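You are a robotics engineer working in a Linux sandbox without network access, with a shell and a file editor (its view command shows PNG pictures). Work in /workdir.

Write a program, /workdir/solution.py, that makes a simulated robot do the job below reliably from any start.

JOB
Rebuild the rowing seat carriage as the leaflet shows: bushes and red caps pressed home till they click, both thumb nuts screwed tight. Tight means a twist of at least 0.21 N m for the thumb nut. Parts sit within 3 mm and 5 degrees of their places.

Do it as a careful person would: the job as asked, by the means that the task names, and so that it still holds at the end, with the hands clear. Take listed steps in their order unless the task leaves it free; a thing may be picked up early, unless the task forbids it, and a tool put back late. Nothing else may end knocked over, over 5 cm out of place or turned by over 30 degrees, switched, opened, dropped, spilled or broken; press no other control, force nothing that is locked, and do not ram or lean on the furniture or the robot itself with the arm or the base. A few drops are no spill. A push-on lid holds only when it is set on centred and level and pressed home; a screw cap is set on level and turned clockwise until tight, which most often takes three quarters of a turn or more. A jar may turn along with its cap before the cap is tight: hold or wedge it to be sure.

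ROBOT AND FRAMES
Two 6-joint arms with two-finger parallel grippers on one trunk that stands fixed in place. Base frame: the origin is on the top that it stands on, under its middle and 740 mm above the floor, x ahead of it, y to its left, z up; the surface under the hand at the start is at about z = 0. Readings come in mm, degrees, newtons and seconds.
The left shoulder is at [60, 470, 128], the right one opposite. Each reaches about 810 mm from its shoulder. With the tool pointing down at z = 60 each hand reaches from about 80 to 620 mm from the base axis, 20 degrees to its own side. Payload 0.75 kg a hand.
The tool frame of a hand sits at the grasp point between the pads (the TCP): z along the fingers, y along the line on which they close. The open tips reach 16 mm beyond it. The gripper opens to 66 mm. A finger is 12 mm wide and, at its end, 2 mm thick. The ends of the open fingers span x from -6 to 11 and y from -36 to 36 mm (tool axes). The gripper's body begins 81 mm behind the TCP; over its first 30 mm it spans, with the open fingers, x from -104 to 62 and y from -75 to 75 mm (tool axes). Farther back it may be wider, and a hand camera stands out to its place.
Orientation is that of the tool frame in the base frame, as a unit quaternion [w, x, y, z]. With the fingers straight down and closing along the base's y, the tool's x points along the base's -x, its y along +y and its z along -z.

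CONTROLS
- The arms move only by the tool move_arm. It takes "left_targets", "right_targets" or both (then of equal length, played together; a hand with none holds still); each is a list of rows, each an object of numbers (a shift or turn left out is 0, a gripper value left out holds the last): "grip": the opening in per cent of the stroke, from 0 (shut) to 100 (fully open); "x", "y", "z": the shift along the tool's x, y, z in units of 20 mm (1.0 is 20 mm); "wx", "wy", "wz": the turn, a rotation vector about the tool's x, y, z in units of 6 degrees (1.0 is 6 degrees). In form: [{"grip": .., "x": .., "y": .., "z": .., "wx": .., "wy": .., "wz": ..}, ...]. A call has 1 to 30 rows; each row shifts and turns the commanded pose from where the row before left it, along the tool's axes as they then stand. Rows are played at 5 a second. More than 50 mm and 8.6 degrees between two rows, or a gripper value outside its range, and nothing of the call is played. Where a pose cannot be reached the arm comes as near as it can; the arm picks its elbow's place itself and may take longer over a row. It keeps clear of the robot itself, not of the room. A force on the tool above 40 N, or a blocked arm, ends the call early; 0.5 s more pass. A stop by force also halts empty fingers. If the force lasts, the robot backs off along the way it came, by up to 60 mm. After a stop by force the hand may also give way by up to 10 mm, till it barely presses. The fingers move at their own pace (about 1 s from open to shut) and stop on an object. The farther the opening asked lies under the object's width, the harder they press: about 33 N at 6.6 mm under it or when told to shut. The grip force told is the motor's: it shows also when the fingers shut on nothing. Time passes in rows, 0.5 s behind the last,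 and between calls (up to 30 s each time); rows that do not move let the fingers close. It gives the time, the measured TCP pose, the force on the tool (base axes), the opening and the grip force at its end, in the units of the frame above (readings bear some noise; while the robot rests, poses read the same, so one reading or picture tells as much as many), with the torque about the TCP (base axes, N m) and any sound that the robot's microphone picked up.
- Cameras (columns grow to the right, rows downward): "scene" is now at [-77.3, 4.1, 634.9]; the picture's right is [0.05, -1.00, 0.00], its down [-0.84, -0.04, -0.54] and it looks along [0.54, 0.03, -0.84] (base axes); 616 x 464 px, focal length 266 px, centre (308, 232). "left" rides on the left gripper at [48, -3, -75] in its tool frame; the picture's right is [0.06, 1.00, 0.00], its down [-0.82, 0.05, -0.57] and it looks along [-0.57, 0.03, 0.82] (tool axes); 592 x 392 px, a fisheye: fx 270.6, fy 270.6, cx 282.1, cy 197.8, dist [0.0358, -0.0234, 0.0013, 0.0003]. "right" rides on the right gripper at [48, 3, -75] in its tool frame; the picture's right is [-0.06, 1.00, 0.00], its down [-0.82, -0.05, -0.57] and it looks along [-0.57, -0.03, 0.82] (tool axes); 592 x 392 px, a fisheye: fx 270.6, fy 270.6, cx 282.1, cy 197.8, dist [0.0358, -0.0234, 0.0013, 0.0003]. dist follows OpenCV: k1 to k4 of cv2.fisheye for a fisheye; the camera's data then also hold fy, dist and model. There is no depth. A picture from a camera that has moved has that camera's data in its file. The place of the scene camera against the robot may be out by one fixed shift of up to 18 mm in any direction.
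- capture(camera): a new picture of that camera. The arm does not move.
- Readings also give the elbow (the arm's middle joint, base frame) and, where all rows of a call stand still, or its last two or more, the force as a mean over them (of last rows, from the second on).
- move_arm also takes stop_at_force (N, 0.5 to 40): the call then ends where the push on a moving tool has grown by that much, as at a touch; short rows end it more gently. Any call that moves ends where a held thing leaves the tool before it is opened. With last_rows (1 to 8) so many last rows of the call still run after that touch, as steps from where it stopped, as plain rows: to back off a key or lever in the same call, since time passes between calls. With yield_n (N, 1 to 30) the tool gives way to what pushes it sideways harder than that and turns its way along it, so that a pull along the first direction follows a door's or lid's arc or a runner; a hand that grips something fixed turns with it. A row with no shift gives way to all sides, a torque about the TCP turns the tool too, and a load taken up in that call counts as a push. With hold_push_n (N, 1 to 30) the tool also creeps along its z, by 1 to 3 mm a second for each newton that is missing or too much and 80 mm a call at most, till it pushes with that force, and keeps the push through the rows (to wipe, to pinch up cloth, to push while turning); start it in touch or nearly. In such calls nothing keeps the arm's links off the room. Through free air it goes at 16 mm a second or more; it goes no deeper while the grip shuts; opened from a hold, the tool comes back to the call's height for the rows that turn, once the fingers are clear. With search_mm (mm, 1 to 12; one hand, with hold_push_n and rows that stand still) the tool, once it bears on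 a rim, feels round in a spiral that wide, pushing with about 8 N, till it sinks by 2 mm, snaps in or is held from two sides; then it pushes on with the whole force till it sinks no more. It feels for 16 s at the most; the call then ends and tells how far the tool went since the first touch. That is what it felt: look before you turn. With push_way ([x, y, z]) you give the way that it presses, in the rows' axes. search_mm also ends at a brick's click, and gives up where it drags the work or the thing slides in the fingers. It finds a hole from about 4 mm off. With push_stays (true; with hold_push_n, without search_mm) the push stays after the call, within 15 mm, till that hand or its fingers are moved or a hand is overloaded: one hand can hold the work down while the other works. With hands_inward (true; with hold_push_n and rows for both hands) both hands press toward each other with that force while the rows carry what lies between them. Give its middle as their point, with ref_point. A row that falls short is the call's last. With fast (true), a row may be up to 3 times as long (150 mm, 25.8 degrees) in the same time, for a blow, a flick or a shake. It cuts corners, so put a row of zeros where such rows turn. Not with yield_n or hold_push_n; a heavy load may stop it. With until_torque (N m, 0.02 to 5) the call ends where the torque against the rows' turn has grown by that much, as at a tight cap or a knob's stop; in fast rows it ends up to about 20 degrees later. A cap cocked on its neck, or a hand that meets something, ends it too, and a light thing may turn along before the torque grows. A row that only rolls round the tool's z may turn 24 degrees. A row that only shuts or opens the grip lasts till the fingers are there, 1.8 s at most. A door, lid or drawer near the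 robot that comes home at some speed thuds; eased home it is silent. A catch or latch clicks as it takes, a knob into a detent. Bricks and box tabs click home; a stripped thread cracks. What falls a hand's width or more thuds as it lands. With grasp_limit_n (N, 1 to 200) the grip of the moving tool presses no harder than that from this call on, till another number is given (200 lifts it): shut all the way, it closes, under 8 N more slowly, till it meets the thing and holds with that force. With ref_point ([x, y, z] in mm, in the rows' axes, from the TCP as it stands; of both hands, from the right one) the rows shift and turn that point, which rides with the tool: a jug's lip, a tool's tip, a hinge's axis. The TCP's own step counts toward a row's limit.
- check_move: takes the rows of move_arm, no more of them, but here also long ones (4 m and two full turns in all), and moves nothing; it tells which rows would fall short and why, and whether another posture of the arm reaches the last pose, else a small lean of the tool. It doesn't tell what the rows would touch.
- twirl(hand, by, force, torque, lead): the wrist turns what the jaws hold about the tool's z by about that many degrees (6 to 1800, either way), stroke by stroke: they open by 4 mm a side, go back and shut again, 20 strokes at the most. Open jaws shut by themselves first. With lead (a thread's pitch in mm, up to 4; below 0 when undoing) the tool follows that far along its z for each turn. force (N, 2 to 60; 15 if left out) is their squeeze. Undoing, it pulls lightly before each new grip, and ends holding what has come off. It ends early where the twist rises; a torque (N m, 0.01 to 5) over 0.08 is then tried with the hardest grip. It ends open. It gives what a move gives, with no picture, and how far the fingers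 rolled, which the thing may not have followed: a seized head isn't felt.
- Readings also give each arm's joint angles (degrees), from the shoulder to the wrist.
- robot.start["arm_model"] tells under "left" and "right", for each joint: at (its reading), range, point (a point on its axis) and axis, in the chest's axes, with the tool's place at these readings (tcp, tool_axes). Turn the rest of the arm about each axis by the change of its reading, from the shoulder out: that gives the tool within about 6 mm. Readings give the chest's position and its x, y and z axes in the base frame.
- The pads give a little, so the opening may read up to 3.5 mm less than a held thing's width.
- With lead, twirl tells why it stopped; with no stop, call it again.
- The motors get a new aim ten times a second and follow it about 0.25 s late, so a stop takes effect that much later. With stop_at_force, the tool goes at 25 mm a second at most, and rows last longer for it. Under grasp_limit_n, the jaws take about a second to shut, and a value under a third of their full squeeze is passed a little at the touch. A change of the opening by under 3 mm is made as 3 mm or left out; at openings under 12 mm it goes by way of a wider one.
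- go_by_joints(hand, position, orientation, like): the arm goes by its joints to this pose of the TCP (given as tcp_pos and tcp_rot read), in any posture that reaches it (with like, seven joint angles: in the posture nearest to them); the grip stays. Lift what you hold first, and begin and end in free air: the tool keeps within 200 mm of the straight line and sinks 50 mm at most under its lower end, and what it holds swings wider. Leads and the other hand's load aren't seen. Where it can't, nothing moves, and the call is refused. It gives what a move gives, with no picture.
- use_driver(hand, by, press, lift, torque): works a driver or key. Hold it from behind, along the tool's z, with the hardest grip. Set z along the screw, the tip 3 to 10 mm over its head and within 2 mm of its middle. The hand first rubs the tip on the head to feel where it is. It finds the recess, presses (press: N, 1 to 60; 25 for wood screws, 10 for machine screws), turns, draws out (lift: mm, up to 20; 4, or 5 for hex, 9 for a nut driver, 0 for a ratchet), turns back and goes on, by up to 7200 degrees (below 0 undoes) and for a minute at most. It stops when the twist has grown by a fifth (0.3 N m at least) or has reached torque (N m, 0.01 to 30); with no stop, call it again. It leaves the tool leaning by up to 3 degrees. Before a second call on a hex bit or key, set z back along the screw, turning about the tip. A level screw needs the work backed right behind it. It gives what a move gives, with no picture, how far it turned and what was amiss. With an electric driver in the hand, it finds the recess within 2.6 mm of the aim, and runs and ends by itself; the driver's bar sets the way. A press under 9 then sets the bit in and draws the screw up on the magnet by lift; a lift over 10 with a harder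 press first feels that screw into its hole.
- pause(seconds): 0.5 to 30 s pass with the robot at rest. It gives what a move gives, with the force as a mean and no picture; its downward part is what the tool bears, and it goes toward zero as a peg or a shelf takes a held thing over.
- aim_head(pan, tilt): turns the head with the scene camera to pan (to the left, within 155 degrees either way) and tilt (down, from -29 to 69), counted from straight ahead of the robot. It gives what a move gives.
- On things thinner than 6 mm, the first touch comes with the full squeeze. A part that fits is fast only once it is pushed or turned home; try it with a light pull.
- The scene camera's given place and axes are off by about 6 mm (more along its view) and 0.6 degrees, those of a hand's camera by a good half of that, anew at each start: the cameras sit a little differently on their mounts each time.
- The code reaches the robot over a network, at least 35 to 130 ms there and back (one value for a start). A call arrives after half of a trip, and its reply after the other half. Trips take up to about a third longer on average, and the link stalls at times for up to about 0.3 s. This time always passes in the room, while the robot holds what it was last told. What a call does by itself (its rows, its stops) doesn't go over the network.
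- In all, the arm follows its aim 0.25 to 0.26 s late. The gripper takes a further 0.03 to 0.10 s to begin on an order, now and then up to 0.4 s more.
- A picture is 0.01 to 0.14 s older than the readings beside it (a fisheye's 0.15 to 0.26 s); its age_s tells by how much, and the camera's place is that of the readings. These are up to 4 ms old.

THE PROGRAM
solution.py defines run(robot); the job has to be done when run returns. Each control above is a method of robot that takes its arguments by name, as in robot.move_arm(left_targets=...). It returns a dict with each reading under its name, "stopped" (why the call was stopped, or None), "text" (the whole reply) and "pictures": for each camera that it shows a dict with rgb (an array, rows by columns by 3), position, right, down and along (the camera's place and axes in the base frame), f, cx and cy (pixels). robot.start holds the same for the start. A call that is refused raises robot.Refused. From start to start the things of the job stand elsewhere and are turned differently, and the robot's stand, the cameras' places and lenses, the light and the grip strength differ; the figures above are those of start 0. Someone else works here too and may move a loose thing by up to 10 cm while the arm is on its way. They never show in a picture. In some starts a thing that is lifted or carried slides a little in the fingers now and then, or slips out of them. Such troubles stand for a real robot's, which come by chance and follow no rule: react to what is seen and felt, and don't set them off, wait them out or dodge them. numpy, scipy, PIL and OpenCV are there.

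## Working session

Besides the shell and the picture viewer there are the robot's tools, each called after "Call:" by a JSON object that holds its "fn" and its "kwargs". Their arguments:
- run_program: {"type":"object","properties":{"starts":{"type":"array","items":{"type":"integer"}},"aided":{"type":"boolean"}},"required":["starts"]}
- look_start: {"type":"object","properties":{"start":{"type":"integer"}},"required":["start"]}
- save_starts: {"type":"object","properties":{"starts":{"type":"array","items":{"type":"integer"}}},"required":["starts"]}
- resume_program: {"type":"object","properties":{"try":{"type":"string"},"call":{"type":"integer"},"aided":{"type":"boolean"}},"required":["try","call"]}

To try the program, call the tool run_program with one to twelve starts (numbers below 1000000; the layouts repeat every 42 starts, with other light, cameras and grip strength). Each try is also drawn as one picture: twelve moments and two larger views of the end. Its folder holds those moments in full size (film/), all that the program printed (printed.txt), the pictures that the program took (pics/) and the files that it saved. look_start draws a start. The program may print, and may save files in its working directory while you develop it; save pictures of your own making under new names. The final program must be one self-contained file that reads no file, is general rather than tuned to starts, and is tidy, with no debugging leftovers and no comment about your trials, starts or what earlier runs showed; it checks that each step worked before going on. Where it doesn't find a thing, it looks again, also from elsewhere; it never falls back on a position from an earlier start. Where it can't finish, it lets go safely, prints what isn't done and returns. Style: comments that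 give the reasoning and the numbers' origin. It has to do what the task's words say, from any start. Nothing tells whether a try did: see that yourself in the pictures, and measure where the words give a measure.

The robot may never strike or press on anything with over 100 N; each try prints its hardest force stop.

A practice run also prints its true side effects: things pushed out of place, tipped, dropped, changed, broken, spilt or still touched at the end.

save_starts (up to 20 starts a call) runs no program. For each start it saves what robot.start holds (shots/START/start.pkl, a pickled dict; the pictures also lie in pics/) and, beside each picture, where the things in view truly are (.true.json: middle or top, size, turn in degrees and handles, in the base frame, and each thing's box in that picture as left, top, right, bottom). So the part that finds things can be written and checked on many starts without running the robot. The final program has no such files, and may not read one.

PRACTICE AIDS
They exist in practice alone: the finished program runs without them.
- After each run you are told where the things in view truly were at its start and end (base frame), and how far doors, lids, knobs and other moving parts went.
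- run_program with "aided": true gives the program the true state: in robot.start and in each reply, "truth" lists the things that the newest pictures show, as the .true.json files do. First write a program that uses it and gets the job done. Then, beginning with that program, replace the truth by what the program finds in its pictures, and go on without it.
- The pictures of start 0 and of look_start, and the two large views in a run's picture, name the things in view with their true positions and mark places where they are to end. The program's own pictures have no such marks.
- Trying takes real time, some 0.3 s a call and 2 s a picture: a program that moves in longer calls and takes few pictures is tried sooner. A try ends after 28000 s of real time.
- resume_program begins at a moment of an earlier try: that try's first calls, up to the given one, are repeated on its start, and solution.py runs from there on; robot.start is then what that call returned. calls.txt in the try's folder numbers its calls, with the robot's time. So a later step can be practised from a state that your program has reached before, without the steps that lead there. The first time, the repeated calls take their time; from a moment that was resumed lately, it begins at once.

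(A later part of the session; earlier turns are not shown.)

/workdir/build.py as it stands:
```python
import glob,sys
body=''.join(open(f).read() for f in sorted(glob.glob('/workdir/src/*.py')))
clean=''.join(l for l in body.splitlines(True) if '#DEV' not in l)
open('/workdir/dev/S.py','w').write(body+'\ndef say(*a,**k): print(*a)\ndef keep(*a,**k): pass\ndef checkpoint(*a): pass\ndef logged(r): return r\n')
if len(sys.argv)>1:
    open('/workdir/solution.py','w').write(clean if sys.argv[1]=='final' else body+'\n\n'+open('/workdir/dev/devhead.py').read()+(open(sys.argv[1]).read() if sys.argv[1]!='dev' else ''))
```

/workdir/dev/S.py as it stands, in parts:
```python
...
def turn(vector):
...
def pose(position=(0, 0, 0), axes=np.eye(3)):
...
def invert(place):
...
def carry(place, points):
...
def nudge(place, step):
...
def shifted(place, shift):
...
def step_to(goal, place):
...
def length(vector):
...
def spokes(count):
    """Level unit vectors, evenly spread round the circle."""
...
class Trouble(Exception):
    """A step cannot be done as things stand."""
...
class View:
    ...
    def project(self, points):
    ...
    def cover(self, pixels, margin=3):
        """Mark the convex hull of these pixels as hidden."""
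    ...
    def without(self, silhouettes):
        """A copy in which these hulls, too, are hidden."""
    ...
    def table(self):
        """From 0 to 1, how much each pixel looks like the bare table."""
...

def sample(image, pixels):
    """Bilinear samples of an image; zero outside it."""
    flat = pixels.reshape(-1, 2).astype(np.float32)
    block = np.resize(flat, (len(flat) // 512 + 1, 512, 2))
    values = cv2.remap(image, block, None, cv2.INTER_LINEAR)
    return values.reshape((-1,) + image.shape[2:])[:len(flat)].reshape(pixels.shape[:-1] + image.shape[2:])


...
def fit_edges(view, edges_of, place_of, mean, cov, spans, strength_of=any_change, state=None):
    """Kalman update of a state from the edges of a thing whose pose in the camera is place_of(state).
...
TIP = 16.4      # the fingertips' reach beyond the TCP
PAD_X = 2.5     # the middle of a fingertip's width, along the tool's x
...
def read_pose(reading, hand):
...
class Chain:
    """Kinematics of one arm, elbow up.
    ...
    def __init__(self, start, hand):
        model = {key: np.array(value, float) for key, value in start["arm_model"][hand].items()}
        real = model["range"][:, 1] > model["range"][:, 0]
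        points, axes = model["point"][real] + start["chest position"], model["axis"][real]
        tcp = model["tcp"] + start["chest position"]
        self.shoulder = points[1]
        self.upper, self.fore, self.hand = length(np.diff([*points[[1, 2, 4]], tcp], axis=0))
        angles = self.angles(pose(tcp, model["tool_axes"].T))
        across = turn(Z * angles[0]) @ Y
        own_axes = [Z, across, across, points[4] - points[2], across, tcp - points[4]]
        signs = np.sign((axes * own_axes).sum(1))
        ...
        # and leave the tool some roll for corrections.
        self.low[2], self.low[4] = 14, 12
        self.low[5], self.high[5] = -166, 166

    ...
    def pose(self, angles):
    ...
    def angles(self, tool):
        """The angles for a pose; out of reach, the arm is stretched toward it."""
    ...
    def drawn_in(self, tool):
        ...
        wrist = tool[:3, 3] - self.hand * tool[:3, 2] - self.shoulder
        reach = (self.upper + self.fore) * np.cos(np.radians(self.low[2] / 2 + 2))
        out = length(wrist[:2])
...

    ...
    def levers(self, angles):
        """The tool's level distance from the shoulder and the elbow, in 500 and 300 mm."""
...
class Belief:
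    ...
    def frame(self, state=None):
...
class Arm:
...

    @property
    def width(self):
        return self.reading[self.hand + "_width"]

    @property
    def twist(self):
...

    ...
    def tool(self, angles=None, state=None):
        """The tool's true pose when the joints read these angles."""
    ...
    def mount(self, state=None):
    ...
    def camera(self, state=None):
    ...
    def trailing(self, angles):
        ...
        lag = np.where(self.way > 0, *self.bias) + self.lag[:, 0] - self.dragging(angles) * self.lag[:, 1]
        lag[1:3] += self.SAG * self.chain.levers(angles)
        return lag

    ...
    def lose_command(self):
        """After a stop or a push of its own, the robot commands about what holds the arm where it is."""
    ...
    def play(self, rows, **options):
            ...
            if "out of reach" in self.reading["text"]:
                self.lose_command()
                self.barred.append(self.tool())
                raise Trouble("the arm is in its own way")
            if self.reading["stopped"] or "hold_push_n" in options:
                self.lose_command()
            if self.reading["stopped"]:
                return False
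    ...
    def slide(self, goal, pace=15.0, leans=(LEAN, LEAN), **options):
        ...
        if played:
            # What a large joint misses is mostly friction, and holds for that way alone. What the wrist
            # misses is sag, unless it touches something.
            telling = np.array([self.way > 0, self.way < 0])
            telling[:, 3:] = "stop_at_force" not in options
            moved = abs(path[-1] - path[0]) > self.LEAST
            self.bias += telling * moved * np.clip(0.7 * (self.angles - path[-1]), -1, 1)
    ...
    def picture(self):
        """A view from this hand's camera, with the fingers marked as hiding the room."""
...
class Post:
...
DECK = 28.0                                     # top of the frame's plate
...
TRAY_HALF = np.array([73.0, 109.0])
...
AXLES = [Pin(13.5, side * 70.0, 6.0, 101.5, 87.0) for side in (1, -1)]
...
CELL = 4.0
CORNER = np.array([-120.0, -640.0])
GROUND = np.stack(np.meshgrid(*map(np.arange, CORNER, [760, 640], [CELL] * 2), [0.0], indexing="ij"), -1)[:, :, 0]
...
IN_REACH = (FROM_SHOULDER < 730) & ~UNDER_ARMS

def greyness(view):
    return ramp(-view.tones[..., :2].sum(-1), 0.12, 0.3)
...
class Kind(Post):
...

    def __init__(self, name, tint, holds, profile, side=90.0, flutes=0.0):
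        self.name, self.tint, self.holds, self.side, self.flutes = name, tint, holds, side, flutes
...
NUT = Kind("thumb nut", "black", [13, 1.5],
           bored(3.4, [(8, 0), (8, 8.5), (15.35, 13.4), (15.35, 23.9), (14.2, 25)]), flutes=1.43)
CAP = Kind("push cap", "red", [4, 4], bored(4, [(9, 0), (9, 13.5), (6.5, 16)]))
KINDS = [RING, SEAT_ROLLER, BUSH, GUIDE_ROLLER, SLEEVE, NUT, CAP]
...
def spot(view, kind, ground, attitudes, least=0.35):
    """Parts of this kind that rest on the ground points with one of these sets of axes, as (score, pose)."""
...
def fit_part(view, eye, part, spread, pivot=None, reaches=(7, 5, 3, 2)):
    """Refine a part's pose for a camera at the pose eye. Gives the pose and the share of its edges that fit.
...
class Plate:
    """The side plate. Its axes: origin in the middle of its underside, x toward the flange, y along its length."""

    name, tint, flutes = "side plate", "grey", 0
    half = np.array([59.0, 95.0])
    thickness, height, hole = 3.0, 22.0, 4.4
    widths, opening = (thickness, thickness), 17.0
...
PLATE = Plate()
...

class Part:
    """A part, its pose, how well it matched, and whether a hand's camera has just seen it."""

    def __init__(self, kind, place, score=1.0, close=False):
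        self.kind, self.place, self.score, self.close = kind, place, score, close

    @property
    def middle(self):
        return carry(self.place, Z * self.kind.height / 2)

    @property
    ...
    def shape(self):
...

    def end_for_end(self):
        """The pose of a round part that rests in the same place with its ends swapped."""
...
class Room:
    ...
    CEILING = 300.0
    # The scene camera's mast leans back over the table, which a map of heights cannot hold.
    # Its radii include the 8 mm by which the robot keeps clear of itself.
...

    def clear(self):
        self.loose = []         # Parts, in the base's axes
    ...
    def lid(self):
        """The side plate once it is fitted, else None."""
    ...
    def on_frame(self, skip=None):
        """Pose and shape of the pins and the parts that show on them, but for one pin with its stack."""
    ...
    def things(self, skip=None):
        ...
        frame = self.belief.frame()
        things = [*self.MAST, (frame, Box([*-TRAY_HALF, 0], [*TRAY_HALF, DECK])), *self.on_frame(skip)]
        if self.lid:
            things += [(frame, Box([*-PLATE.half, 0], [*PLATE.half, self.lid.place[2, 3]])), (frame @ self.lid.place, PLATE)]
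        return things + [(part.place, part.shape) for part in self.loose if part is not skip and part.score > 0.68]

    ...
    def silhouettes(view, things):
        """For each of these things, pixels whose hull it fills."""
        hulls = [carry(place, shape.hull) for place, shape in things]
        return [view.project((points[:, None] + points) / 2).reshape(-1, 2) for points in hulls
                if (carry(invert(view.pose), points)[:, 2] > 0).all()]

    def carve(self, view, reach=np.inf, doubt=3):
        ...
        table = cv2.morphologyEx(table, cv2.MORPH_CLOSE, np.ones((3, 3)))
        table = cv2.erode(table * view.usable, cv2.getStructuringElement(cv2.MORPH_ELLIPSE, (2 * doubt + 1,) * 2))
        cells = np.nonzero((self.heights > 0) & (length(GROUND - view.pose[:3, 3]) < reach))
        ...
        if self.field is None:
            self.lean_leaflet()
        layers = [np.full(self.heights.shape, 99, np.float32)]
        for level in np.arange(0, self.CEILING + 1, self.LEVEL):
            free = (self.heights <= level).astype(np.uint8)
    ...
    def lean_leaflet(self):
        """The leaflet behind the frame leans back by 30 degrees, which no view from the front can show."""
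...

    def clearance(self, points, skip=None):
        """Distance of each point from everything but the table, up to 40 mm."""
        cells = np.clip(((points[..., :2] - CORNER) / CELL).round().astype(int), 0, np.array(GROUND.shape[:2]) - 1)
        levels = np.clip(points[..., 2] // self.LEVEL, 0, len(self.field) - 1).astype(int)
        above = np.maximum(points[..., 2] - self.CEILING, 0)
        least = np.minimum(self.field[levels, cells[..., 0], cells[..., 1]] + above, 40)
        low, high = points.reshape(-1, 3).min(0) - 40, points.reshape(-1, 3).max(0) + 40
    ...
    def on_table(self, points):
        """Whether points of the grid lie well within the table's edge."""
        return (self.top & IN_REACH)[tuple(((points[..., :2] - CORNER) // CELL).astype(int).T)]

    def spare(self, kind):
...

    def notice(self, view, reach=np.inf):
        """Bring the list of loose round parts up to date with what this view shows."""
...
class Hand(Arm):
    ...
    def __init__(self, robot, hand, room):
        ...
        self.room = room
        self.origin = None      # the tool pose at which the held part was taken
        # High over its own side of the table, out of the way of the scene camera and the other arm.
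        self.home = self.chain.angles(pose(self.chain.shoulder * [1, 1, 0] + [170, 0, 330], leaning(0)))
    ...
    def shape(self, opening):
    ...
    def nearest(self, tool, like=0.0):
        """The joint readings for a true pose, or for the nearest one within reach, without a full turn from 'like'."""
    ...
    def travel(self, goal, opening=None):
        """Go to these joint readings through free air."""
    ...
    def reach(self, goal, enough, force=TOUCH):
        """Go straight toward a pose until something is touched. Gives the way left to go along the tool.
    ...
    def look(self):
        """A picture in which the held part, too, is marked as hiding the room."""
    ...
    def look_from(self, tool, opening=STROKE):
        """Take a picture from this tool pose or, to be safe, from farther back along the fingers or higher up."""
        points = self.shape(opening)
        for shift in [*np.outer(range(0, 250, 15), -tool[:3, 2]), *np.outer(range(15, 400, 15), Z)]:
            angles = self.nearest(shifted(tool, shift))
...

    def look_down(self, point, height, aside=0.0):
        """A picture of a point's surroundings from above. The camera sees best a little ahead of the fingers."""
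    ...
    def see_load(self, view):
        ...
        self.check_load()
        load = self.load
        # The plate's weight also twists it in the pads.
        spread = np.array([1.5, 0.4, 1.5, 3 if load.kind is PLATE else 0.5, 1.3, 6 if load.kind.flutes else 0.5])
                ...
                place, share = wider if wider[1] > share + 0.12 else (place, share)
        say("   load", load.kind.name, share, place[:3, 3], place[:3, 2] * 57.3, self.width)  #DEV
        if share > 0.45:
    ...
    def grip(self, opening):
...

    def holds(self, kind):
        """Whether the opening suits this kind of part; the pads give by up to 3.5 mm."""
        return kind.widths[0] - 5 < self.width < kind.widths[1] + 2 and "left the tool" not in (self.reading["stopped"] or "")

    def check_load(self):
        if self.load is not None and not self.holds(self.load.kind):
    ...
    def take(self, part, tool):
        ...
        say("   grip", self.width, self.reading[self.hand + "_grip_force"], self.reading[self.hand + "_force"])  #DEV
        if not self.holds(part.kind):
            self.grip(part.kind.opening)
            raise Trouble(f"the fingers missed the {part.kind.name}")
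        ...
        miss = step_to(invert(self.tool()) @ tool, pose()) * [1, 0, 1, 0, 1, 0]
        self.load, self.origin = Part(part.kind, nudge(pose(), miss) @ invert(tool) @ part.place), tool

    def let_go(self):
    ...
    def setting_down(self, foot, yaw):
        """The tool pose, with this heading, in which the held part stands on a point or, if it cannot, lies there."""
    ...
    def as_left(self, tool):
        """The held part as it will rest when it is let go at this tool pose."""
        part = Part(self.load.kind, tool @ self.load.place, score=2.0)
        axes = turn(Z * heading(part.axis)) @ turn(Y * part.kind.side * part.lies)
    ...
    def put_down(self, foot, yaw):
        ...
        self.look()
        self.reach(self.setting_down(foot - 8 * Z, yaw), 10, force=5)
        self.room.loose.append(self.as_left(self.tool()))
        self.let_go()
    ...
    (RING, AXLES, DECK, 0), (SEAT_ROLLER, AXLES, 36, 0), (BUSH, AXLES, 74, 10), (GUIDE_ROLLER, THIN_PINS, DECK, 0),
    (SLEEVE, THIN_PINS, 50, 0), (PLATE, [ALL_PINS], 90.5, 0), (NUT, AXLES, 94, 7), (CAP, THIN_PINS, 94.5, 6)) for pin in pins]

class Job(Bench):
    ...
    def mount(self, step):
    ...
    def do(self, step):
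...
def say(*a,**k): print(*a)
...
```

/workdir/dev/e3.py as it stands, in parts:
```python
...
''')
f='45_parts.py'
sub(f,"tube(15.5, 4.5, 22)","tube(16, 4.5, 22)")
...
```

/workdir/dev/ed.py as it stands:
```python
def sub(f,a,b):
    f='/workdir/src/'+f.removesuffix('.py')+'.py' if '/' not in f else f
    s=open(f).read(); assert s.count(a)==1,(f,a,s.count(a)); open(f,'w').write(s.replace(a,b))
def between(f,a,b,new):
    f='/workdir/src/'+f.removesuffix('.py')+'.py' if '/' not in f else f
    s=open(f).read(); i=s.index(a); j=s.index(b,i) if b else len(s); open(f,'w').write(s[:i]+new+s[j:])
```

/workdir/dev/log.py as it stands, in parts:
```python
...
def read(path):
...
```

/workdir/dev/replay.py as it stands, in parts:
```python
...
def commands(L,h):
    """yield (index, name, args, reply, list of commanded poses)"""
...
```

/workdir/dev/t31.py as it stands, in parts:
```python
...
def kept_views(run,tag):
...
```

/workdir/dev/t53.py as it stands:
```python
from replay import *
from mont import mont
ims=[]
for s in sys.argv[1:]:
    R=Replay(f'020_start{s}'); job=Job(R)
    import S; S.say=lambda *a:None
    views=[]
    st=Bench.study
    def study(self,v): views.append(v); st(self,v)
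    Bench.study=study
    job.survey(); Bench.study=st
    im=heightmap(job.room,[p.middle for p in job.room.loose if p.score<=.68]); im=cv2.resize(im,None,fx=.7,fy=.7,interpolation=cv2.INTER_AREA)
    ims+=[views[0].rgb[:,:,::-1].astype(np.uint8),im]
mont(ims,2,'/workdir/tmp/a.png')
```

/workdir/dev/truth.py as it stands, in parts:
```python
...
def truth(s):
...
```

View /workdir/tmp/a.png

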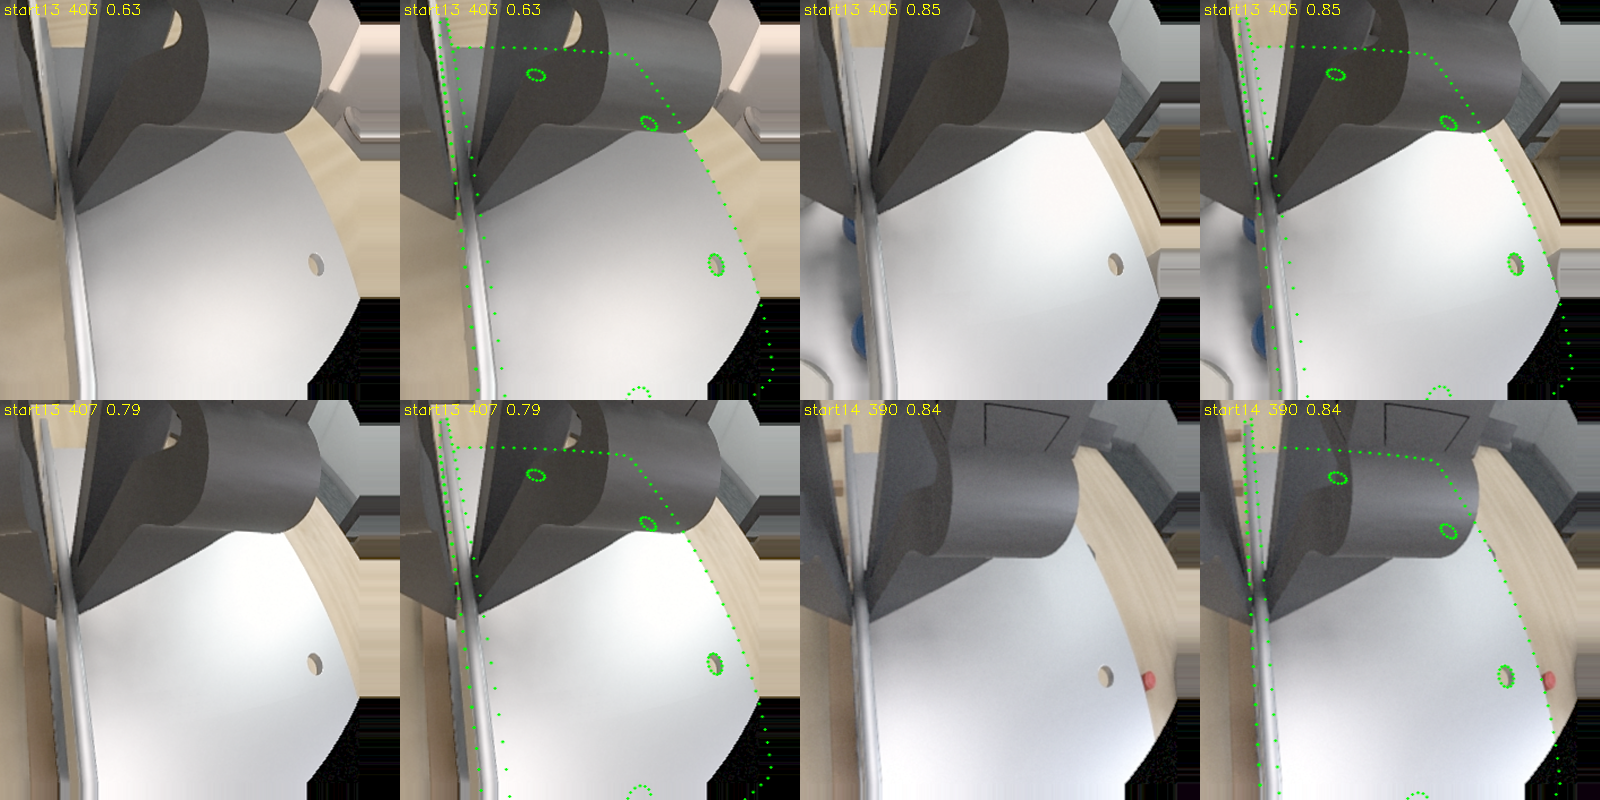

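```bash
cd /workdir/dev; cat > t57.py <<'E'
from replay import *
import S
from t31 import kept_views
import pickle
V=[]
for s in (10,11,12,13,14,15,18):
    kv=[(v,k) for v,k in kept_views(f'020_start{s}','part') if k['kind']=='side plate' and k['pivot'] is not None]
    seen=set()
    for v,k in kv:
        if v.n not in seen: seen.add(v.n); V.append((s,v,k))
for th,ft in ((3,3),(3.5,3.5),(4,4)):
    Plate.thickness=th; P=Plate(); tot=[]
    for ysp in (.4,.1):
        out=[]
        for s,v,k in V:
            if not out or out[-1][0]!=s:
                place=k['place'].copy(); place[1,3]+=np.sign(place[1,3])*(-(th-3)/2); taken=place
            pv=pose([PAD_X,0,TIP-5]); held=invert(pv)@taken
            place=nudge(pv,step_to(place@invert(held),pv)*[1,0,1,1,1,0])@held
            place,sh=fit_part(v,k['eye'],Part(P,place),np.array([1.5,ysp,1.5,3,1.3,.5 if ysp>.2 else .25]),[PAD_X,0,TIP-5])
            st=step_to(place@invert(held),pv); out.append((s,sh,st))
        print(th,ysp,'share',np.mean([o[1] for o in out]).round(3),np.round([o[1] for o in out],2))
        print('   dy',np.round([o[2][1]*np.sign(k['place'][1,3]) for o,(s,v,k) in zip(out,V)],1)); print('   rz',np.round([o[2][5] for o in out],1)); print('   dz',np.round([o[2][2] for o in out],1)); print('   rx',np.round([o[2][3] for o in out],1))
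E
python3 t57.py
```

```text
3 0.4 share 0.844 [0.66 0.95 0.91 0.89 0.96 0.95 0.9  0.9  0.96 0.61 0.83 0.85 0.7  0.8  0.8  0.66 0.82 0.91 0.87 0.87 0.93]
   dy [-0.3 -0.4 -0.5 -0.2 -0.4 -0.5 -0.2 -0.4 -0.5  1.3 -0.3 -0.2 -0.2 -0.1 -0.1 -0.3  0.2 -0.2 -0.4 -0.3 -0.5]
   rz [ 0.4  0.2  0.   0.3  0.1 -0.   0.2  0.   0.  -0.5  0.3  0.5  0.1  0.1  0.1 -0.1 -0.3  0.2  0.2  0.3  0.1]
   dz [ 0.1  0.  -0.1 -0.  -0.5 -1.  -0.1 -0.9 -1.4 -3.  -4.4 -5.5 -1.1 -3.4 -3.4 -0.8 -2.4 -4.1  0.5  0.5  0.1]
   rx [ 0.9  0.9  0.9  1.1  1.3  1.5  1.   1.3  1.5 -0.5 -0.8 -1.6 -1.7 -2.8 -2.8 -0.4 -1.5 -2.1  1.   0.9  1. ]
3 0.1 share 0.768 [0.67 0.85 0.73 0.94 0.84 0.87 0.82 0.78 0.75 0.39 0.74 0.77 0.61 0.76 0.8  0.68 0.78 0.92 0.82 0.79 0.79]
   dy [ 0.1 -0.2 -0.1 -0.1 -0.2 -0.1 -0.  -0.2 -0.1  0.1 -0.1 -0.1 -0.1 -0.  -0.  -0.  -0.  -0.2 -0.2 -0.2 -0.2]
   rz [ 0.3  0.3  0.4  0.3  0.2  0.3  0.2  0.1  0.2  0.   0.3  0.3  0.1  0.   0.1 -0.1 -0.   0.2  0.3  0.3  0.3]
   dz [ 0.1  0.5  0.5  0.7  1.4  1.2  0.6  0.8  0.6 -0.2 -4.7 -5.6  0.3 -2.5 -3.2 -1.5 -2.1 -3.4  1.6  1.5  1. ]
   rx [ 1.1  0.7  0.8  0.8  0.5  0.7  0.9  0.8  0.8 -1.1 -1.2 -1.7 -1.1 -2.4 -2.7 -0.9 -1.3 -1.9  0.5  0.5  0.6]
3.5 0.4 share 0.863 [0.86 0.84 0.83 1.   0.95 0.96 0.92 0.94 0.94 0.47 0.85 0.92 0.74 0.9  0.84 0.71 0.92 0.92 0.83 0.85 0.92]
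   dy [-0.1  0.   0.  -0.3 -0.3 -0.4  0.  -0.3 -0.3  0.  -0.1 -0.1 -0.2 -0.   0.   0.1 -0.1 -0.2 -0.2 -0.2 -0.3]
   rz [ 0.4  0.5  0.4 -0.   0.1  0.   0.2  0.1  0.1 -0.1  0.2  0.2  0.1  0.1  0.1 -0.1  0.2  0.2  0.4  0.3 -0. ]
   dz [ 0.5  0.7  0.6  0.7 -0.1 -0.7  0.3 -0.5 -0.8 -1.7 -5.1 -5.6  0.5 -1.5 -1.3 -0.7 -1.8 -2.4 -0.3 -1.8 -3.6]
   rx [ 1.   0.9  1.   0.8  1.2  1.5  1.1  1.3  1.4 -0.3 -1.4 -1.7 -1.  -2.1 -2.  -0.6 -1.2 -1.5  1.5  2.1  2.9]
3.5 0.1 share 0.848 [0.89 0.84 0.81 0.91 0.98 0.87 0.86 0.84 0.88 0.75 0.87 0.9  0.71 0.87 0.84 0.7  0.89 0.92 0.83 0.83 0.8 ]
   dy [-0.1  0.   0.  -0.  -0.2 -0.2  0.  -0.1 -0.2 -0.  -0.1 -0.1 -0.1 -0.   0.   0.1 -0.1 -0.1 -0.1 -0.  -0. ]
   rz [ 0.4  0.4  0.4  0.3  0.1  0.2  0.2  0.   0.   0.1  0.2  0.2  0.1  0.2  0.1 -0.1  0.2  0.2  0.5  0.3  0.3]
   dz [ 0.6  0.7  0.7  0.2  0.   0.   0.2  0.1  0.1 -4.4 -5.1 -5.2  0.8 -1.1 -1.3 -0.7 -1.6 -2.   0.9  1.   0.4]
   rx [ 0.9  0.9  0.9  1.2  1.2  1.3  1.1  1.1  1.1 -1.  -1.4 -1.5 -0.9 -1.9 -2.  -0.6 -1.1 -1.3  1.   0.9  1.2]
4 0.4 share 0.877 [0.83 0.84 0.9  0.85 0.9  0.91 0.98 0.98 0.94 0.79 0.87 0.98 0.74 0.94 0.84 0.62 0.85 0.94 0.85 0.91 0.95]
   dy [-0.2 -0.  -0.1  0.1 -0.1 -0.2 -0.1 -0.1 -0.1  0.1  0.1  0.1  0.   0.1 -0.3  0.2 -0.1 -0.1 -0.1  0.  -0.1]
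   rz [ 0.2  0.2  0.1  0.2  0.1 -0.  -0.1  0.   0.1  0.1  0.1  0.2  0.   0.2  0.5 -0.2  0.2  0.3  0.3  0.3  0.1]
   dz [ 0.7  0.9  0.8 -0.  -0.5 -0.9 -0.3 -0.5 -0.7 -3.  -3.5 -3.5  0.2  0.2 -0.9 -0.2 -0.3 -0.5  0.9  1.3  1. ]
   rx [ 0.9  0.9  1.   1.5  1.7  1.9  1.4  1.5  1.6 -0.5 -0.8 -0.9 -1.4 -1.4 -1.8 -0.5 -0.6 -0.7  1.1  0.8  1. ]
4 0.1 share 0.857 [0.81 0.82 0.9  0.84 0.9  0.91 0.88 0.96 0.96 0.54 0.87 0.98 0.71 0.92 0.81 0.66 0.89 0.92 0.86 0.89 0.95]
   dy [-0.1 -0.  -0.1  0.  -0.1 -0.1  0.  -0.  -0.1  0.1  0.   0.  -0.   0.1  0.   0.1 -0.1 -0.1 -0.1  0.  -0. ]
   rz [ 0.2  0.2  0.1  0.2  0.1  0.   0.   0.   0.  -0.2  0.1  0.1  0.   0.1  0.1 -0.1  0.2  0.2  0.3  0.2  0.1]
   dz [ 1.   0.9  0.9 -0.4 -0.3 -0.2 -0.  -0.3 -0.4 -0.7 -3.3 -3.5  0.8  0.2  0.1 -0.3 -0.1 -0.4  1.1  1.3  1.1]
   rx [ 0.8  0.9  1.   1.7  1.6  1.6  1.4  1.4  1.5  0.2 -0.7 -0.9 -1.1 -1.4 -1.4 -0.5 -0.5 -0.7  1.   0.8  0.9]
```

```bash
cd /workdir/dev; python3 - <<'E'
from truth import *
import collections
print(collections.Counter((t['name'],tuple(t['size'])) for s in range(3) for t in truth(s)))
E
cat > t58.py <<'E'
from replay import *
from t31 import kept_views
V=[]
for s in (10,11,12,13,14,15,18):
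    kv=[(v,k) for v,k in kept_views(f'020_start{s}','part') if k['kind']=='side plate' and k['share']>.6]
    d={}
    for v,k in kv:
        if v.n not in d or k['share']>d[v.n][1]['share']: d[v.n]=v,k
    V+=list(d.values())
print(len(V))
def test(**kw):
    base=dict(thickness=4.,height=22.,hole=4.4,half=np.array([59.,95.])); base.update(kw)
    for a,b in base.items(): setattr(Plate,a,b)
    P=Plate(); sh=[]
    for v,k in V:
        c=pose(k['result'][:3,3]); held=invert(c)@k['result']; po=lambda st:invert(k['eye'])@nudge(c,st)@held
        f=fit_edges(v,P.edges,po,np.zeros(6),np.diag([2.,2,2,1,1,1])**2,(3,2,1.5,1.5)); sh.append(f.share)
    held=np.array([k['pivot'] is not None for v,k in V]); sh=np.array(sh)
    print(kw,sh[held].mean().round(3),sh[~held].mean().round(3))
test(thickness=3.);test()
for h in(21,23,24): test(height=h)
for h in(4.2,4.6,4.8): test(hole=h)
for h in([58.5,95],[59.5,95],[60,95],[59,94.5],[59,95.5]): test(half=np.array(h))
E
python3 t58.py
```

```text
Counter({('spacer ring', (22.0, 22.0, 8.0)): 6, ('seat roller', (46.0, 46.0, 50.0)): 6, ('guide roller', (31.0, 31.0, 22.0)): 6, ('spacer sleeve', (16.0, 16.0, 40.0)): 6, ('bronze bush', (28.0, 28.0, 16.0)): 6, ('thumb nut', (30.0, 30.0, 25.0)): 6, ('push cap', (18.0, 18.0, 16.0)): 6, ('side plate', (190.0, 118.0, 22.0)): 3, ('carriage frame', (190.0, 118.0, 98.0)): 2, ('blue plate', (82.0, 82.0, 10.0)): 1})
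56
{'thickness': 3.0} 0.853 0.827
{} 0.845 0.813
{'height': 21} 0.852 0.812
{'height': 23} 0.845 0.807
{'height': 24} 0.819 0.796
{'hole': 4.2} 0.804 0.807
{'hole': 4.6} 0.837 0.809
{'hole': 4.8} 0.81 0.787
{'half': array([58.5, 95. ])} 0.838 0.815
{'half': array([59.5, 95. ])} 0.833 0.777
{'half': array([60, 95])} 0.786 0.719
{'half': array([59. , 94.5])} 0.844 0.808
{'half': array([59. , 95.5])} 0.839 0.811
```

```bash
cd /workdir; for s in 10 11 12 13 14 15 18; do echo == $s; awk '/STEP 10/,/STEP 11/' runs/020_start$s/notes.txt | awk '/frame right/,/reach/' | grep -E "settle|load" | head -12 | sed 's/^[^]]*\]//' | cut -c4-40 | tr '\n' '|'; echo; done; cd dev; cat > t59.py <<'E'
from replay import *
for s,lo,hi in ((10,398,408),(11,512,522),(13,402,414),(15,356,365)):
    L=read(f'/workdir/runs/020_start{s}/log.pkl'); ch=Chain(L[0][2],'right'); prev=None
    for i,n,k,r,path in commands(L,'right'):
        q=ch.angles(read_pose(r,'right')); c=ch.angles(path[-1])
        if n=='go_by_joints' : synced=i
        if lo<=i<=hi: print(s,i,n[:4],'synced',synced,'lag',q-c,'moved',np.sign(np.round(c-prev,1)),'lev',ch.levers(q))
        prev=c
E
python3 t59.py
```

```text
== 10
 settle [-0.2  0.9  6. ] [ 1.1  0.1 -| settle [ 0.6 -1.2  5.7] [ 0.6 -0.2 -| settle [-0.2 -0.4  2.3] [ 0.4  0.3 -| load side plate 0.91 [ 3.6 56.8 21.5| settle [0.1 0.9 0.7] [ 0.7  0.5 -0.2| settle [0.1 0.5 0.9] [0.6 0.5 0.1]|
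== 11
 settle [0.8 1.6 6.5] [ 1.1  0.7 -0.2| settle [-0.1 -2.4  1.9] [0.3 0.7 0.2| load side plate 0.95 [-0.4 56.7 20.8| settle [ 1.2 -0.2  2. ] [0.9 0.7 0.2| settle [-0.2  1.3  3.4] [ 0.8  1.2 -| settle [ 0.3 -0.1  3.3] [0.5 1.  0. |
== 12
 settle [-2.2 -1.3  2.2] [0.7 0.5 0.2| load side plate 0.94 [ 1.8 56.7 19.9| settle [-1.7 -3.5  4.1] [ 0.2  0.2 -| settle [-0.2  1.6  4.5] [ 1.4 -0.2  | settle [1.2 0.2 3.8] [ 1.  -0.6  0.1| settle [-0.8 -0.9 -0.6] [0.2 0.3 0.1|
== 13
 settle [0.4 1.5 1.3] [ 0.7  0.  -0.4| load side plate 0.74 [  3.4 -58.9  2| settle [ 0.1 -2.   5. ] [ 0.5 -0.2  | settle [0.3 2.3 2.6] [1.1 0.1 0.1]| settle [ 0.5 -2.   3.6] [0.  0.2 0.1| settle [-0.7  1.8  0.4] [ 0.5  0.7 -| settle [-0.1 -1.6  0.7] [-0.2  0.6  | settle [0.8 1.9 0.1] [ 0.3  0.3 -0.4|
== 14
 settle [1.7 1.4 4.3] [ 0.9  0.5 -0.2| settle [-1.2 -0.8  2.1] [ 0.2  1.3 -| load side plate 0.84 [  4.3 -56.4  1| settle [3.3 1.3 3.8] [1.  0.1 0.1]| settle [-0.4  0.3  0.6] [0.3 1.3 0.1|
== 15
 settle [ 2.9 -2.3  0.9] [ 0.6  0.6 -| settle [ 0.7 -1.3  1.1] [0.7 0.7 0. | load side plate 0.85 [  2.2 -57.3  2| settle [-1.  -0.4  1.8] [ 0.8  0.9 -| settle [-0.3  0.6  2.2] [1.  0.5 0.1|
== 18
 settle [-3.5  1.5  4.2] [1.5 0.7 0.1| settle [-1.1 -0.   2.5] [ 0.9 -0.2  | load side plate 0.91 [ 1.6 56.7 20.5| settle [-2.3 -3.3  3.8] [0.2 0.3 0.2| settle [1.  1.6 4.1] [ 1.1 -0.4 -0.3| settle [-0.7  0.9  1.2] [0.6 0.2 0.2| settle [-0.3 -0.6  0.7] [ 0.1  0.2 -|
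10 398 move synced 256 lag [ 0.63  1.78  1.28 -0.5   0.22  0.27] moved [ 0. -1. -1. -1.  1.  1.] lev [0.57 0.82]
10 400 move synced 256 lag [-0.11  1.11  1.13  0.18  0.22  0.28] moved [ 1.  1. -1. -1.  1. -1.] lev [0.82 0.93]
10 402 move synced 256 lag [ 0.43  1.31  1.33  0.14 -0.02  0.24] moved [-1.  1. -1. -1.  1. -1.] lev [0.93 0.95]
10 403 move synced 256 lag [0.43 2.74 1.22 0.19 0.05 0.17] moved [ 0. -1.  0.  1. -1.  0.] lev [0.93 0.96]
10 404 move synced 256 lag [ 0.4   2.81  1.22  0.46 -0.17  0.17] moved [ 0. -1.  0. -1.  1.  0.] lev [0.93 0.96]
10 406 move synced 256 lag [ 0.39  2.74  0.33  0.31  0.15 -0.54] moved [ 0. -1.  1.  0. -1.  1.] lev [0.92 0.97]
10 407 move synced 256 lag [ 0.35  2.68  0.47  0.14  0.07 -0.4 ] moved [ 0.  0.  0.  1. -1.  1.] lev [0.92 0.97]
10 408 move synced 256 lag [ 0.18  0.73  0.41  0.56 -0.23  0.22] moved [ 0.  1.  1.  1. -1. -1.] lev [0.93 0.94]
11 512 move synced 345 lag [ 0.47  0.78  2.1  -0.82 -0.52  0.36] moved [ 0. -1. -1. -1.  1.  1.] lev [0.54 0.81]
11 514 move synced 345 lag [ 0.42  1.08  0.93  0.3  -0.1   0.48] moved [ 1.  1. -1. -1.  1. -1.] lev [0.87 0.96]
11 516 move synced 345 lag [ 1.18  0.81  1.85 -0.08 -0.3   0.52] moved [-1.  1. -1. -1.  1. -1.] lev [0.94 0.96]
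11 517 move synced 345 lag [ 1.09  2.63  0.91  0.08  0.31 -0.04] moved [ 0. -1.  0.  1. -1.  1.] lev [0.95 0.97]
11 519 move synced 345 lag [ 1.07  2.53  0.41 -0.1   0.32  0.95] moved [ 0. -1.  1.  1. -1. -1.] lev [0.94 0.97]
11 520 move synced 345 lag [ 1.06  2.25  1.02  0.19 -0.29  0.39] moved [ 0.  0.  0. -1. -1.  0.] lev [0.94 0.98]
11 521 move synced 345 lag [ 1.03  2.33  0.92 -0.05  0.02 -0.17] moved [ 0.  0.  0.  1. -1.  1.] lev [0.94 0.98]
11 522 move synced 345 lag [ 1.04  0.02  0.69  0.3  -0.11  0.36] moved [ 0.  1.  1. -1. -1.  0.] lev [0.94 0.95]
13 402 move synced 282 lag [ 0.18  2.36  0.51  0.36  0.51 -0.14] moved [ 0. -1. -1.  1.  1. -1.] lev [0.81 0.94]
13 404 move synced 282 lag [-0.31  1.38 -1.06  0.48  0.76 -0.7 ] moved [ 1.  1. -1.  1.  1.  1.] lev [0.91 0.96]
13 406 move synced 282 lag [ 0.33  1.3   0.21  0.5   0.75 -0.19] moved [-1.  1. -1. -1.  1. -1.] lev [1.   0.97]
13 408 move synced 282 lag [ 0.34  3.09 -1.02  0.04  1.1  -0.4 ] moved [ 0. -1.  1.  1. -1.  1.] lev [1.   0.98]
13 409 move synced 282 lag [ 0.31  2.87 -0.56  0.25  0.68  0.24] moved [ 0. -1.  0. -1.  1. -1.] lev [0.99 0.97]
13 410 move synced 282 lag [ 0.37  2.86 -0.37  0.1   0.57  0.33] moved [ 0.  0.  0.  1. -1. -1.] lev [1.   0.98]
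13 411 move synced 282 lag [ 0.33  2.85 -0.3   0.25  0.42 -0.01] moved [ 0. -1.  0. -1.  1.  0.] lev [1.   0.98]
13 412 move synced 282 lag [ 0.34  2.83 -0.19 -0.02  0.38 -0.11] moved [ 0.  0.  0.  1. -1.  1.] lev [1.   0.99]
13 413 move synced 282 lag [ 0.3   2.72 -0.08  0.45  0.37 -0.06] moved [ 0.  0.  0. -1.  1. -1.] lev [1.   0.98]
13 414 move synced 282 lag [ 0.1   0.31 -0.28  0.33  0.77 -0.65] moved [ 0.  1.  0.  1. -1.  1.] lev [1.   0.97]
15 356 move synced 224 lag [ 0.88  2.33  0.68  0.18  0.28 -0.38] moved [ 0. -1. -1. -1.  1.  1.] lev [0.72 0.88]
15 358 move synced 224 lag [ 0.03  0.57 -0.1   0.43  0.17 -0.81] moved [ 1.  1. -1. -1.  1.  1.] lev [0.83 0.99]
15 360 move synced 224 lag [ 0.9   0.68  0.89  0.3  -0.1  -0.08] moved [-1.  1. -1.  0.  1. -1.] lev [0.92 0.99]
15 361 move synced 224 lag [ 0.8   0.77  0.78  0.56 -0.07 -0.08] moved [-1.  0.  0. -1.  0.  1.] lev [0.93 0.99]
15 363 move synced 224 lag [ 0.84  2.03 -0.13  0.25  0.15 -0.09] moved [-1. -1.  1.  1. -1. -1.] lev [0.93 0.99]
15 364 move synced 224 lag [ 0.75  2.05 -0.03  0.38 -0.15 -0.62] moved [0. 0. 0. 0. 1. 1.] lev [0.92 0.99]
15 365 move synced 224 lag [ 0.76  0.27 -0.31  0.51  0.61 -0.48] moved [ 0.  1.  1.  1. -1.  0.] lev [0.92 0.96]
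```

```bash
cd /workdir/dev; cp -r ../src ../src_run020; cat > e4.py <<'E'
from ed import *
# ---- arm
sub('30_arm','self.low[2], self.low[4] = 14, 12','self.low[2], self.low[4] = 17, 12')
sub('30_arm','np.cos(np.radians(self.low[2] / 2 + 2))','np.cos(np.radians(self.low[2] / 2 + 1.5))')
sub('30_arm','lag[1:3] += self.SAG * self.chain.levers(angles)','lag[1:3] += self.SAG * self.chain.levers(angles) * (1 if self.load is None else self.load.kind.burden)')
sub('30_arm','''                self.lose_command()
                self.barred.append(self.tool())
                raise Trouble("the arm is in its own way")
''','''                self.lose_command()
                # A single row is the last of its call anyway.
                if len(rows) > 1:
                    self.barred.append(self.tool())
                    raise Trouble("the arm is in its own way")
''')
sub('30_arm','''            # What a large joint misses is mostly friction, and holds for that way alone. What the wrist
            # misses is sag, unless it touches something.
            telling = np.array([self.way > 0, self.way < 0])
            telling[:, 3:] = "stop_at_force" not in options
''','''            # What a large joint misses is mostly friction, and holds for that way alone. What the wrist
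            # misses is partly sag, and tells nothing when it may touch something.
            telling = np.array([self.way > 0, self.way < 0], float)
            telling[:, 3:] = np.maximum(telling[:, 3:], 0.4) * ("stop_at_force" not in options)
''')
# ---- parts
sub('45_parts','''    def __init__(self, name, tint, holds, profile''','''    burden = 1.0    # the factor by which its weight adds to an arm's sag

    def __init__(self, name, tint, holds, profile''')
sub('45_parts','(14.2, 25)]), flutes=1.43)','(14.2, 25)]), side=66, flutes=1.43)')
sub('47_plate','name, tint, flutes = "side plate", "grey", 0','name, tint, flutes, burden = "side plate", "grey", 0, 1.45')
sub('47_plate','thickness, height, hole = 3.0, 22.0, 4.4','thickness, height, hole = 4.0, 22.0, 4.4')
sub('70_job','(NUT, AXLES, 94, 7)','(NUT, AXLES, 94.5, 6.5)')
# ---- room
between('50_room','class Part:','    @property\n    def middle','''class Part:
    """A part, its pose, and how well it last matched a picture."""

    def __init__(self, kind, place, score=1.0, close=False):
        self.kind, self.place, self.score = kind, place, score
        self.close = close          # whether a hand's camera has just seen it
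        self.sure = score > 0.68    # whether it has ever matched as only real parts do
        self.ends_known = False     # whether it is certain which end is its top

''')
between('50_room',"    # The scene camera's mast",'    def clear(self)','''    # The robot's own body, with the 8 mm by which it keeps clear of itself: the scene camera's mast,
    # which leans back over the table, and the feet of the arms.
    BODY = [(pose(), Post(51, 45)), (pose(), Post(38, 95)), (pose([8, 0, 0], turn(Y * -8)), Post(27, 620)),
            *((pose([60, y, 0]), foot) for y in (470, -470) for foot in (Post(110, 78), Post(52, 160)))]

    def __init__(self, belief):
        self.belief = belief
        self.fitted = []        # Parts, in the frame's axes
        self.upset = set()      # the kinds of which a part may have fallen over
        self.unseen = np.ones(GROUND.shape[:2], bool)       # the cells where no view has shown the table
        self.clutter = np.zeros(GROUND.shape[:2], bool)     # the large patches of them: leaflets and racks
        self.clear()

''')
sub('50_room','*self.MAST,','*self.BODY,')
sub('50_room','part is not skip and part.score > 0.68]','part is not skip and part.sure]')
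sub('50_room','''        """For each of these things, pixels whose hull it fills."""''','''        """For each of these things, pixels whose hull it fills. What reaches right up to the lens is left out."""''')
sub('50_room','[:, 2] > 0).all()]','[:, 2] > 30).all()]')
sub('50_room',"table = cv2.erode(table * view.usable, cv2.getStructuringElement(cv2.MORPH_ELLIPSE, (2 * doubt + 1,) * 2))","table = cv2.erode(table * view.usable, disc(doubt))")
sub('20_view','def sample(image, pixels):','''def disc(radius):
    return cv2.getStructuringElement(cv2.MORPH_ELLIPSE, (2 * radius + 1,) * 2)


def sample(image, pixels):''')
sub('50_room','''            self.lean_leaflet()
        layers =''','''            self.lean_leaflet()
        self.find_clutter()
        layers =''')
sub('50_room','''    def clearance(self''','''    def find_clutter(self):
        """The largest part with its shadow covers some 8000 square mm of the table; the other job's rack, twice that."""
        self.unseen &= (self.heights > 0) | ~self.top
        solid = cv2.morphologyEx((self.unseen & self.top).astype(np.uint8), cv2.MORPH_OPEN, disc(3))
        _, labels, sizes, _ = cv2.connectedComponentsWithStats(solid)
        self.clutter = (sizes[labels, cv2.CC_STAT_AREA] * CELL ** 2 > 10000) & (solid > 0)

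    def clearance(self''')
sub('50_room','''        cells = np.clip(((points[..., :2] - CORNER) / CELL).round().astype(int), 0, np.array(GROUND.shape[:2]) - 1)
''','')
sub('50_room','self.field[levels, cells[..., 0], cells[..., 1]]','self.field[(levels, *cells_of(points))]')
sub('50_room','''        """Whether points of the grid lie well within the table's edge."""
        return (self.top & IN_REACH)[tuple(((points[..., :2] - CORNER) // CELL).astype(int).T)]
''','''        """Whether points lie well within the table's edge, and not in the clutter."""
        return (self.top & IN_REACH & ~self.clutter)[cells_of(points)]
''')
sub('40_things','''def greyness(view):''','''def cells_of(points):
    cells = np.clip(((points[..., :2] - CORNER) / CELL).round().astype(int), 0, np.array(GROUND.shape[:2]) - 1)
    return cells[..., 0], cells[..., 1]


def greyness(view):''')
between('50_room','    def notice(self',None,'''    def find_parts(self, view, reach):
        """The loose round parts that this view shows within reach of the camera."""
        eye = view.pose[:3, 3]
        ground = GROUND[(length(GROUND - eye) < reach) & IN_REACH]
        on_tray = (abs(carry(invert(self.belief.frame()), ground)[:, :2]) < TRAY_HALF - 4).all(1)
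        ground[on_tray, 2] = self.lid.place[2, 3] + PLATE.thickness if self.lid else DECK
        view = view.without(self.silhouettes(view, self.on_frame()))
        found = []
        for kind in filter(self.spare, KINDS):
            attitudes, where = [np.eye(3)], ~on_tray
            if kind in self.upset:
                # The outline tells a part's ends apart only where they differ in width.
                attitudes += [turn(Y * 180)] * (kind.side < 90)
                attitudes += [turn(Z * yaw) @ turn(Y * kind.side) for yaw in range(0, 360 if kind.side < 90 else 180, 15)]
                where = slice(None)
            for score, place in spot(view, kind, ground[where], attitudes):
                # A match in the clutter is most likely a drawing, or belongs to the other job.
                score *= 0.55 if self.clutter[cells_of(place[:3, 3])] else 1
                found.append(Part(kind, place, score, length(place[:3, 3] - eye) < 230))
        # Of two matches in one place, or on one spot of the picture, the better one holds.
        seen, rest = [], view.without([])
        for part in sorted(found, key=lambda part: -part.score):
            apart = all(length(part.middle[:2] - other.middle[:2]) > part.kind.radius + other.kind.radius for other in seen)
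            if apart and sample(rest.usable - view.usable, view.project([part.middle]))[0] > -0.5:
                seen.append(part)
                rest.cover(view.project(carry(part.place, part.kind.hull)), 1)
        return seen

    def notice(self, view, reach=np.inf):
        """Bring the list of loose parts up to date. A part leaves it only for a better match, or for the bare table."""
        seen = self.find_parts(view, reach)
        plates = [part for part in self.loose if part.kind is PLATE]
        known = []
        for old in (part for part in self.loose if part.kind is not PLATE):
            old.close = False
            rivals = [part for part in seen
                      if length(part.middle[:2] - old.middle[:2]) < (30 if part.kind is old.kind else 18)]
            again = next((part for part in rivals if part.kind is old.kind), None)
            around = old.middle + np.vstack([radius * spokes(8) for radius in (0.7 * old.kind.radius, old.kind.radius + 6)])
            if again:
                again.continues(old)
            elif sample(view.table, view.project(around)).mean() < 0.9 and all(part.score < old.score for part in rivals):
                known.append(old)
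                seen = [part for part in seen if part not in rivals]
        self.loose = plates + seen + known
''')
sub('50_room','''    def end_for_end(self):''','''    def continues(self, old):
        """Take over what is known from an earlier sight of this part."""
        self.sure |= old.sure
        if old.ends_known and abs(self.axis @ old.axis) > 0.85:
            self.place, self.ends_known = self.place if self.axis @ old.axis > 0 else self.end_for_end(), True

    def end_for_end(self):''')
# ---- hand
between('60_hand','''        points = self.shape(opening)
        for shift in''','    def look_down','''        points, best = self.shape(opening), (np.inf, None)
        for shift in [*np.outer(range(0, 250, 15), -tool[:3, 2]), *np.outer(range(15, 400, 15), Z)]:
            if length(shift) < best[0]:
                angles = self.nearest(shifted(tool, shift))
                gap = self.gap(angles, points)
                # Beside something tall no height gives the full margin, and a third of it has to do.
                cost = length(shift) + 8 * max(self.MARGIN - gap, 0)
                best = (cost, angles) if gap > self.MARGIN / 3 and cost < best[0] else best
        if best[1] is not None:
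            self.travel(best[1], opening)
        return self.look()

''')
between('60_hand','''        load = self.load
        # The plate's weight''','        say("   load"','''        load, pivot = self.load, pose([PAD_X, 0, TIP - 5])
        # The plate's weight also twists it in the pads, and a knob turns until two of its ribs lie on each.
        spread = np.array([1.5, 0.3, 1.5, 3 if load.kind is PLATE else 0.5, 1.3, 6 if load.kind.flutes else 0.4])
        held = invert(pivot) @ self.as_taken
        squared = Part(load.kind, nudge(pivot, step_to(load.place @ invert(held), pivot) * (spread > 1)) @ held)
        place, share = fit_part(view, self.mount(), squared, spread, pivot[:3, 3])
        # A larger slide is believed only if it fits clearly better.
        for scale, reaches in (([2, 1, 2, 1.5, 4, 1], (7, 5, 3, 2)), ([3.5, 1, 3.5, 3, 12, 1], (20, 12, 5, 3, 2))):
            if share < 0.78:
                wider = fit_part(view, self.mount(), squared, spread * scale, pivot[:3, 3], reaches)
                place, share = wider if wider[1] > share + 0.12 else (place, share)
''')
sub('60_hand','''        self.origin = None      # the tool pose at which the held part was taken
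''','''        self.origin = None      # the tool pose at which the held part was taken,
        self.as_taken = None    # and the part's pose in the tool's axes just then
''')
sub('60_hand','''        self.load, self.origin = Part(part.kind, nudge(pose(), miss) @ invert(tool) @ part.place), tool
''','''        self.origin, self.as_taken = tool, nudge(pose(), miss) @ invert(tool) @ part.place
        self.load = Part(part.kind, self.as_taken)
''')
between('60_hand','    def holds(self','    def check_load','''    def holds(self, kind):
        """Whether the fingers are as far apart as this kind of part keeps them; the pads give by up to 3.5 mm."""
        return self.width > max(kind.widths[0] - 5, 1.5) and "left the tool" not in (self.reading["stopped"] or "")

''')
sub('60_hand','''        if not self.holds(part.kind):
            self.grip(part''','''        if not self.holds(part.kind) or self.width > part.kind.widths[1] + 2:
            self.grip(part''')
sub('60_hand','''tool @ self.load.place, score=2.0)''','''tool @ self.load.place)
        part.ends_known = True''')
sub('60_hand','''        self.reach(self.setting_down(foot - 8 * Z, yaw), 10, force=5)
''','''        if self.reach(self.setting_down(foot - 8 * Z, yaw), 10, force=5) > 16:
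            raise Trouble(f"something is in the way of the {self.load.kind.name}")
''')
E
python3 e4.py; cd ..; python3 build.py; cd dev; python3 t53.py 11 17 12
```

```text
(no output)
```

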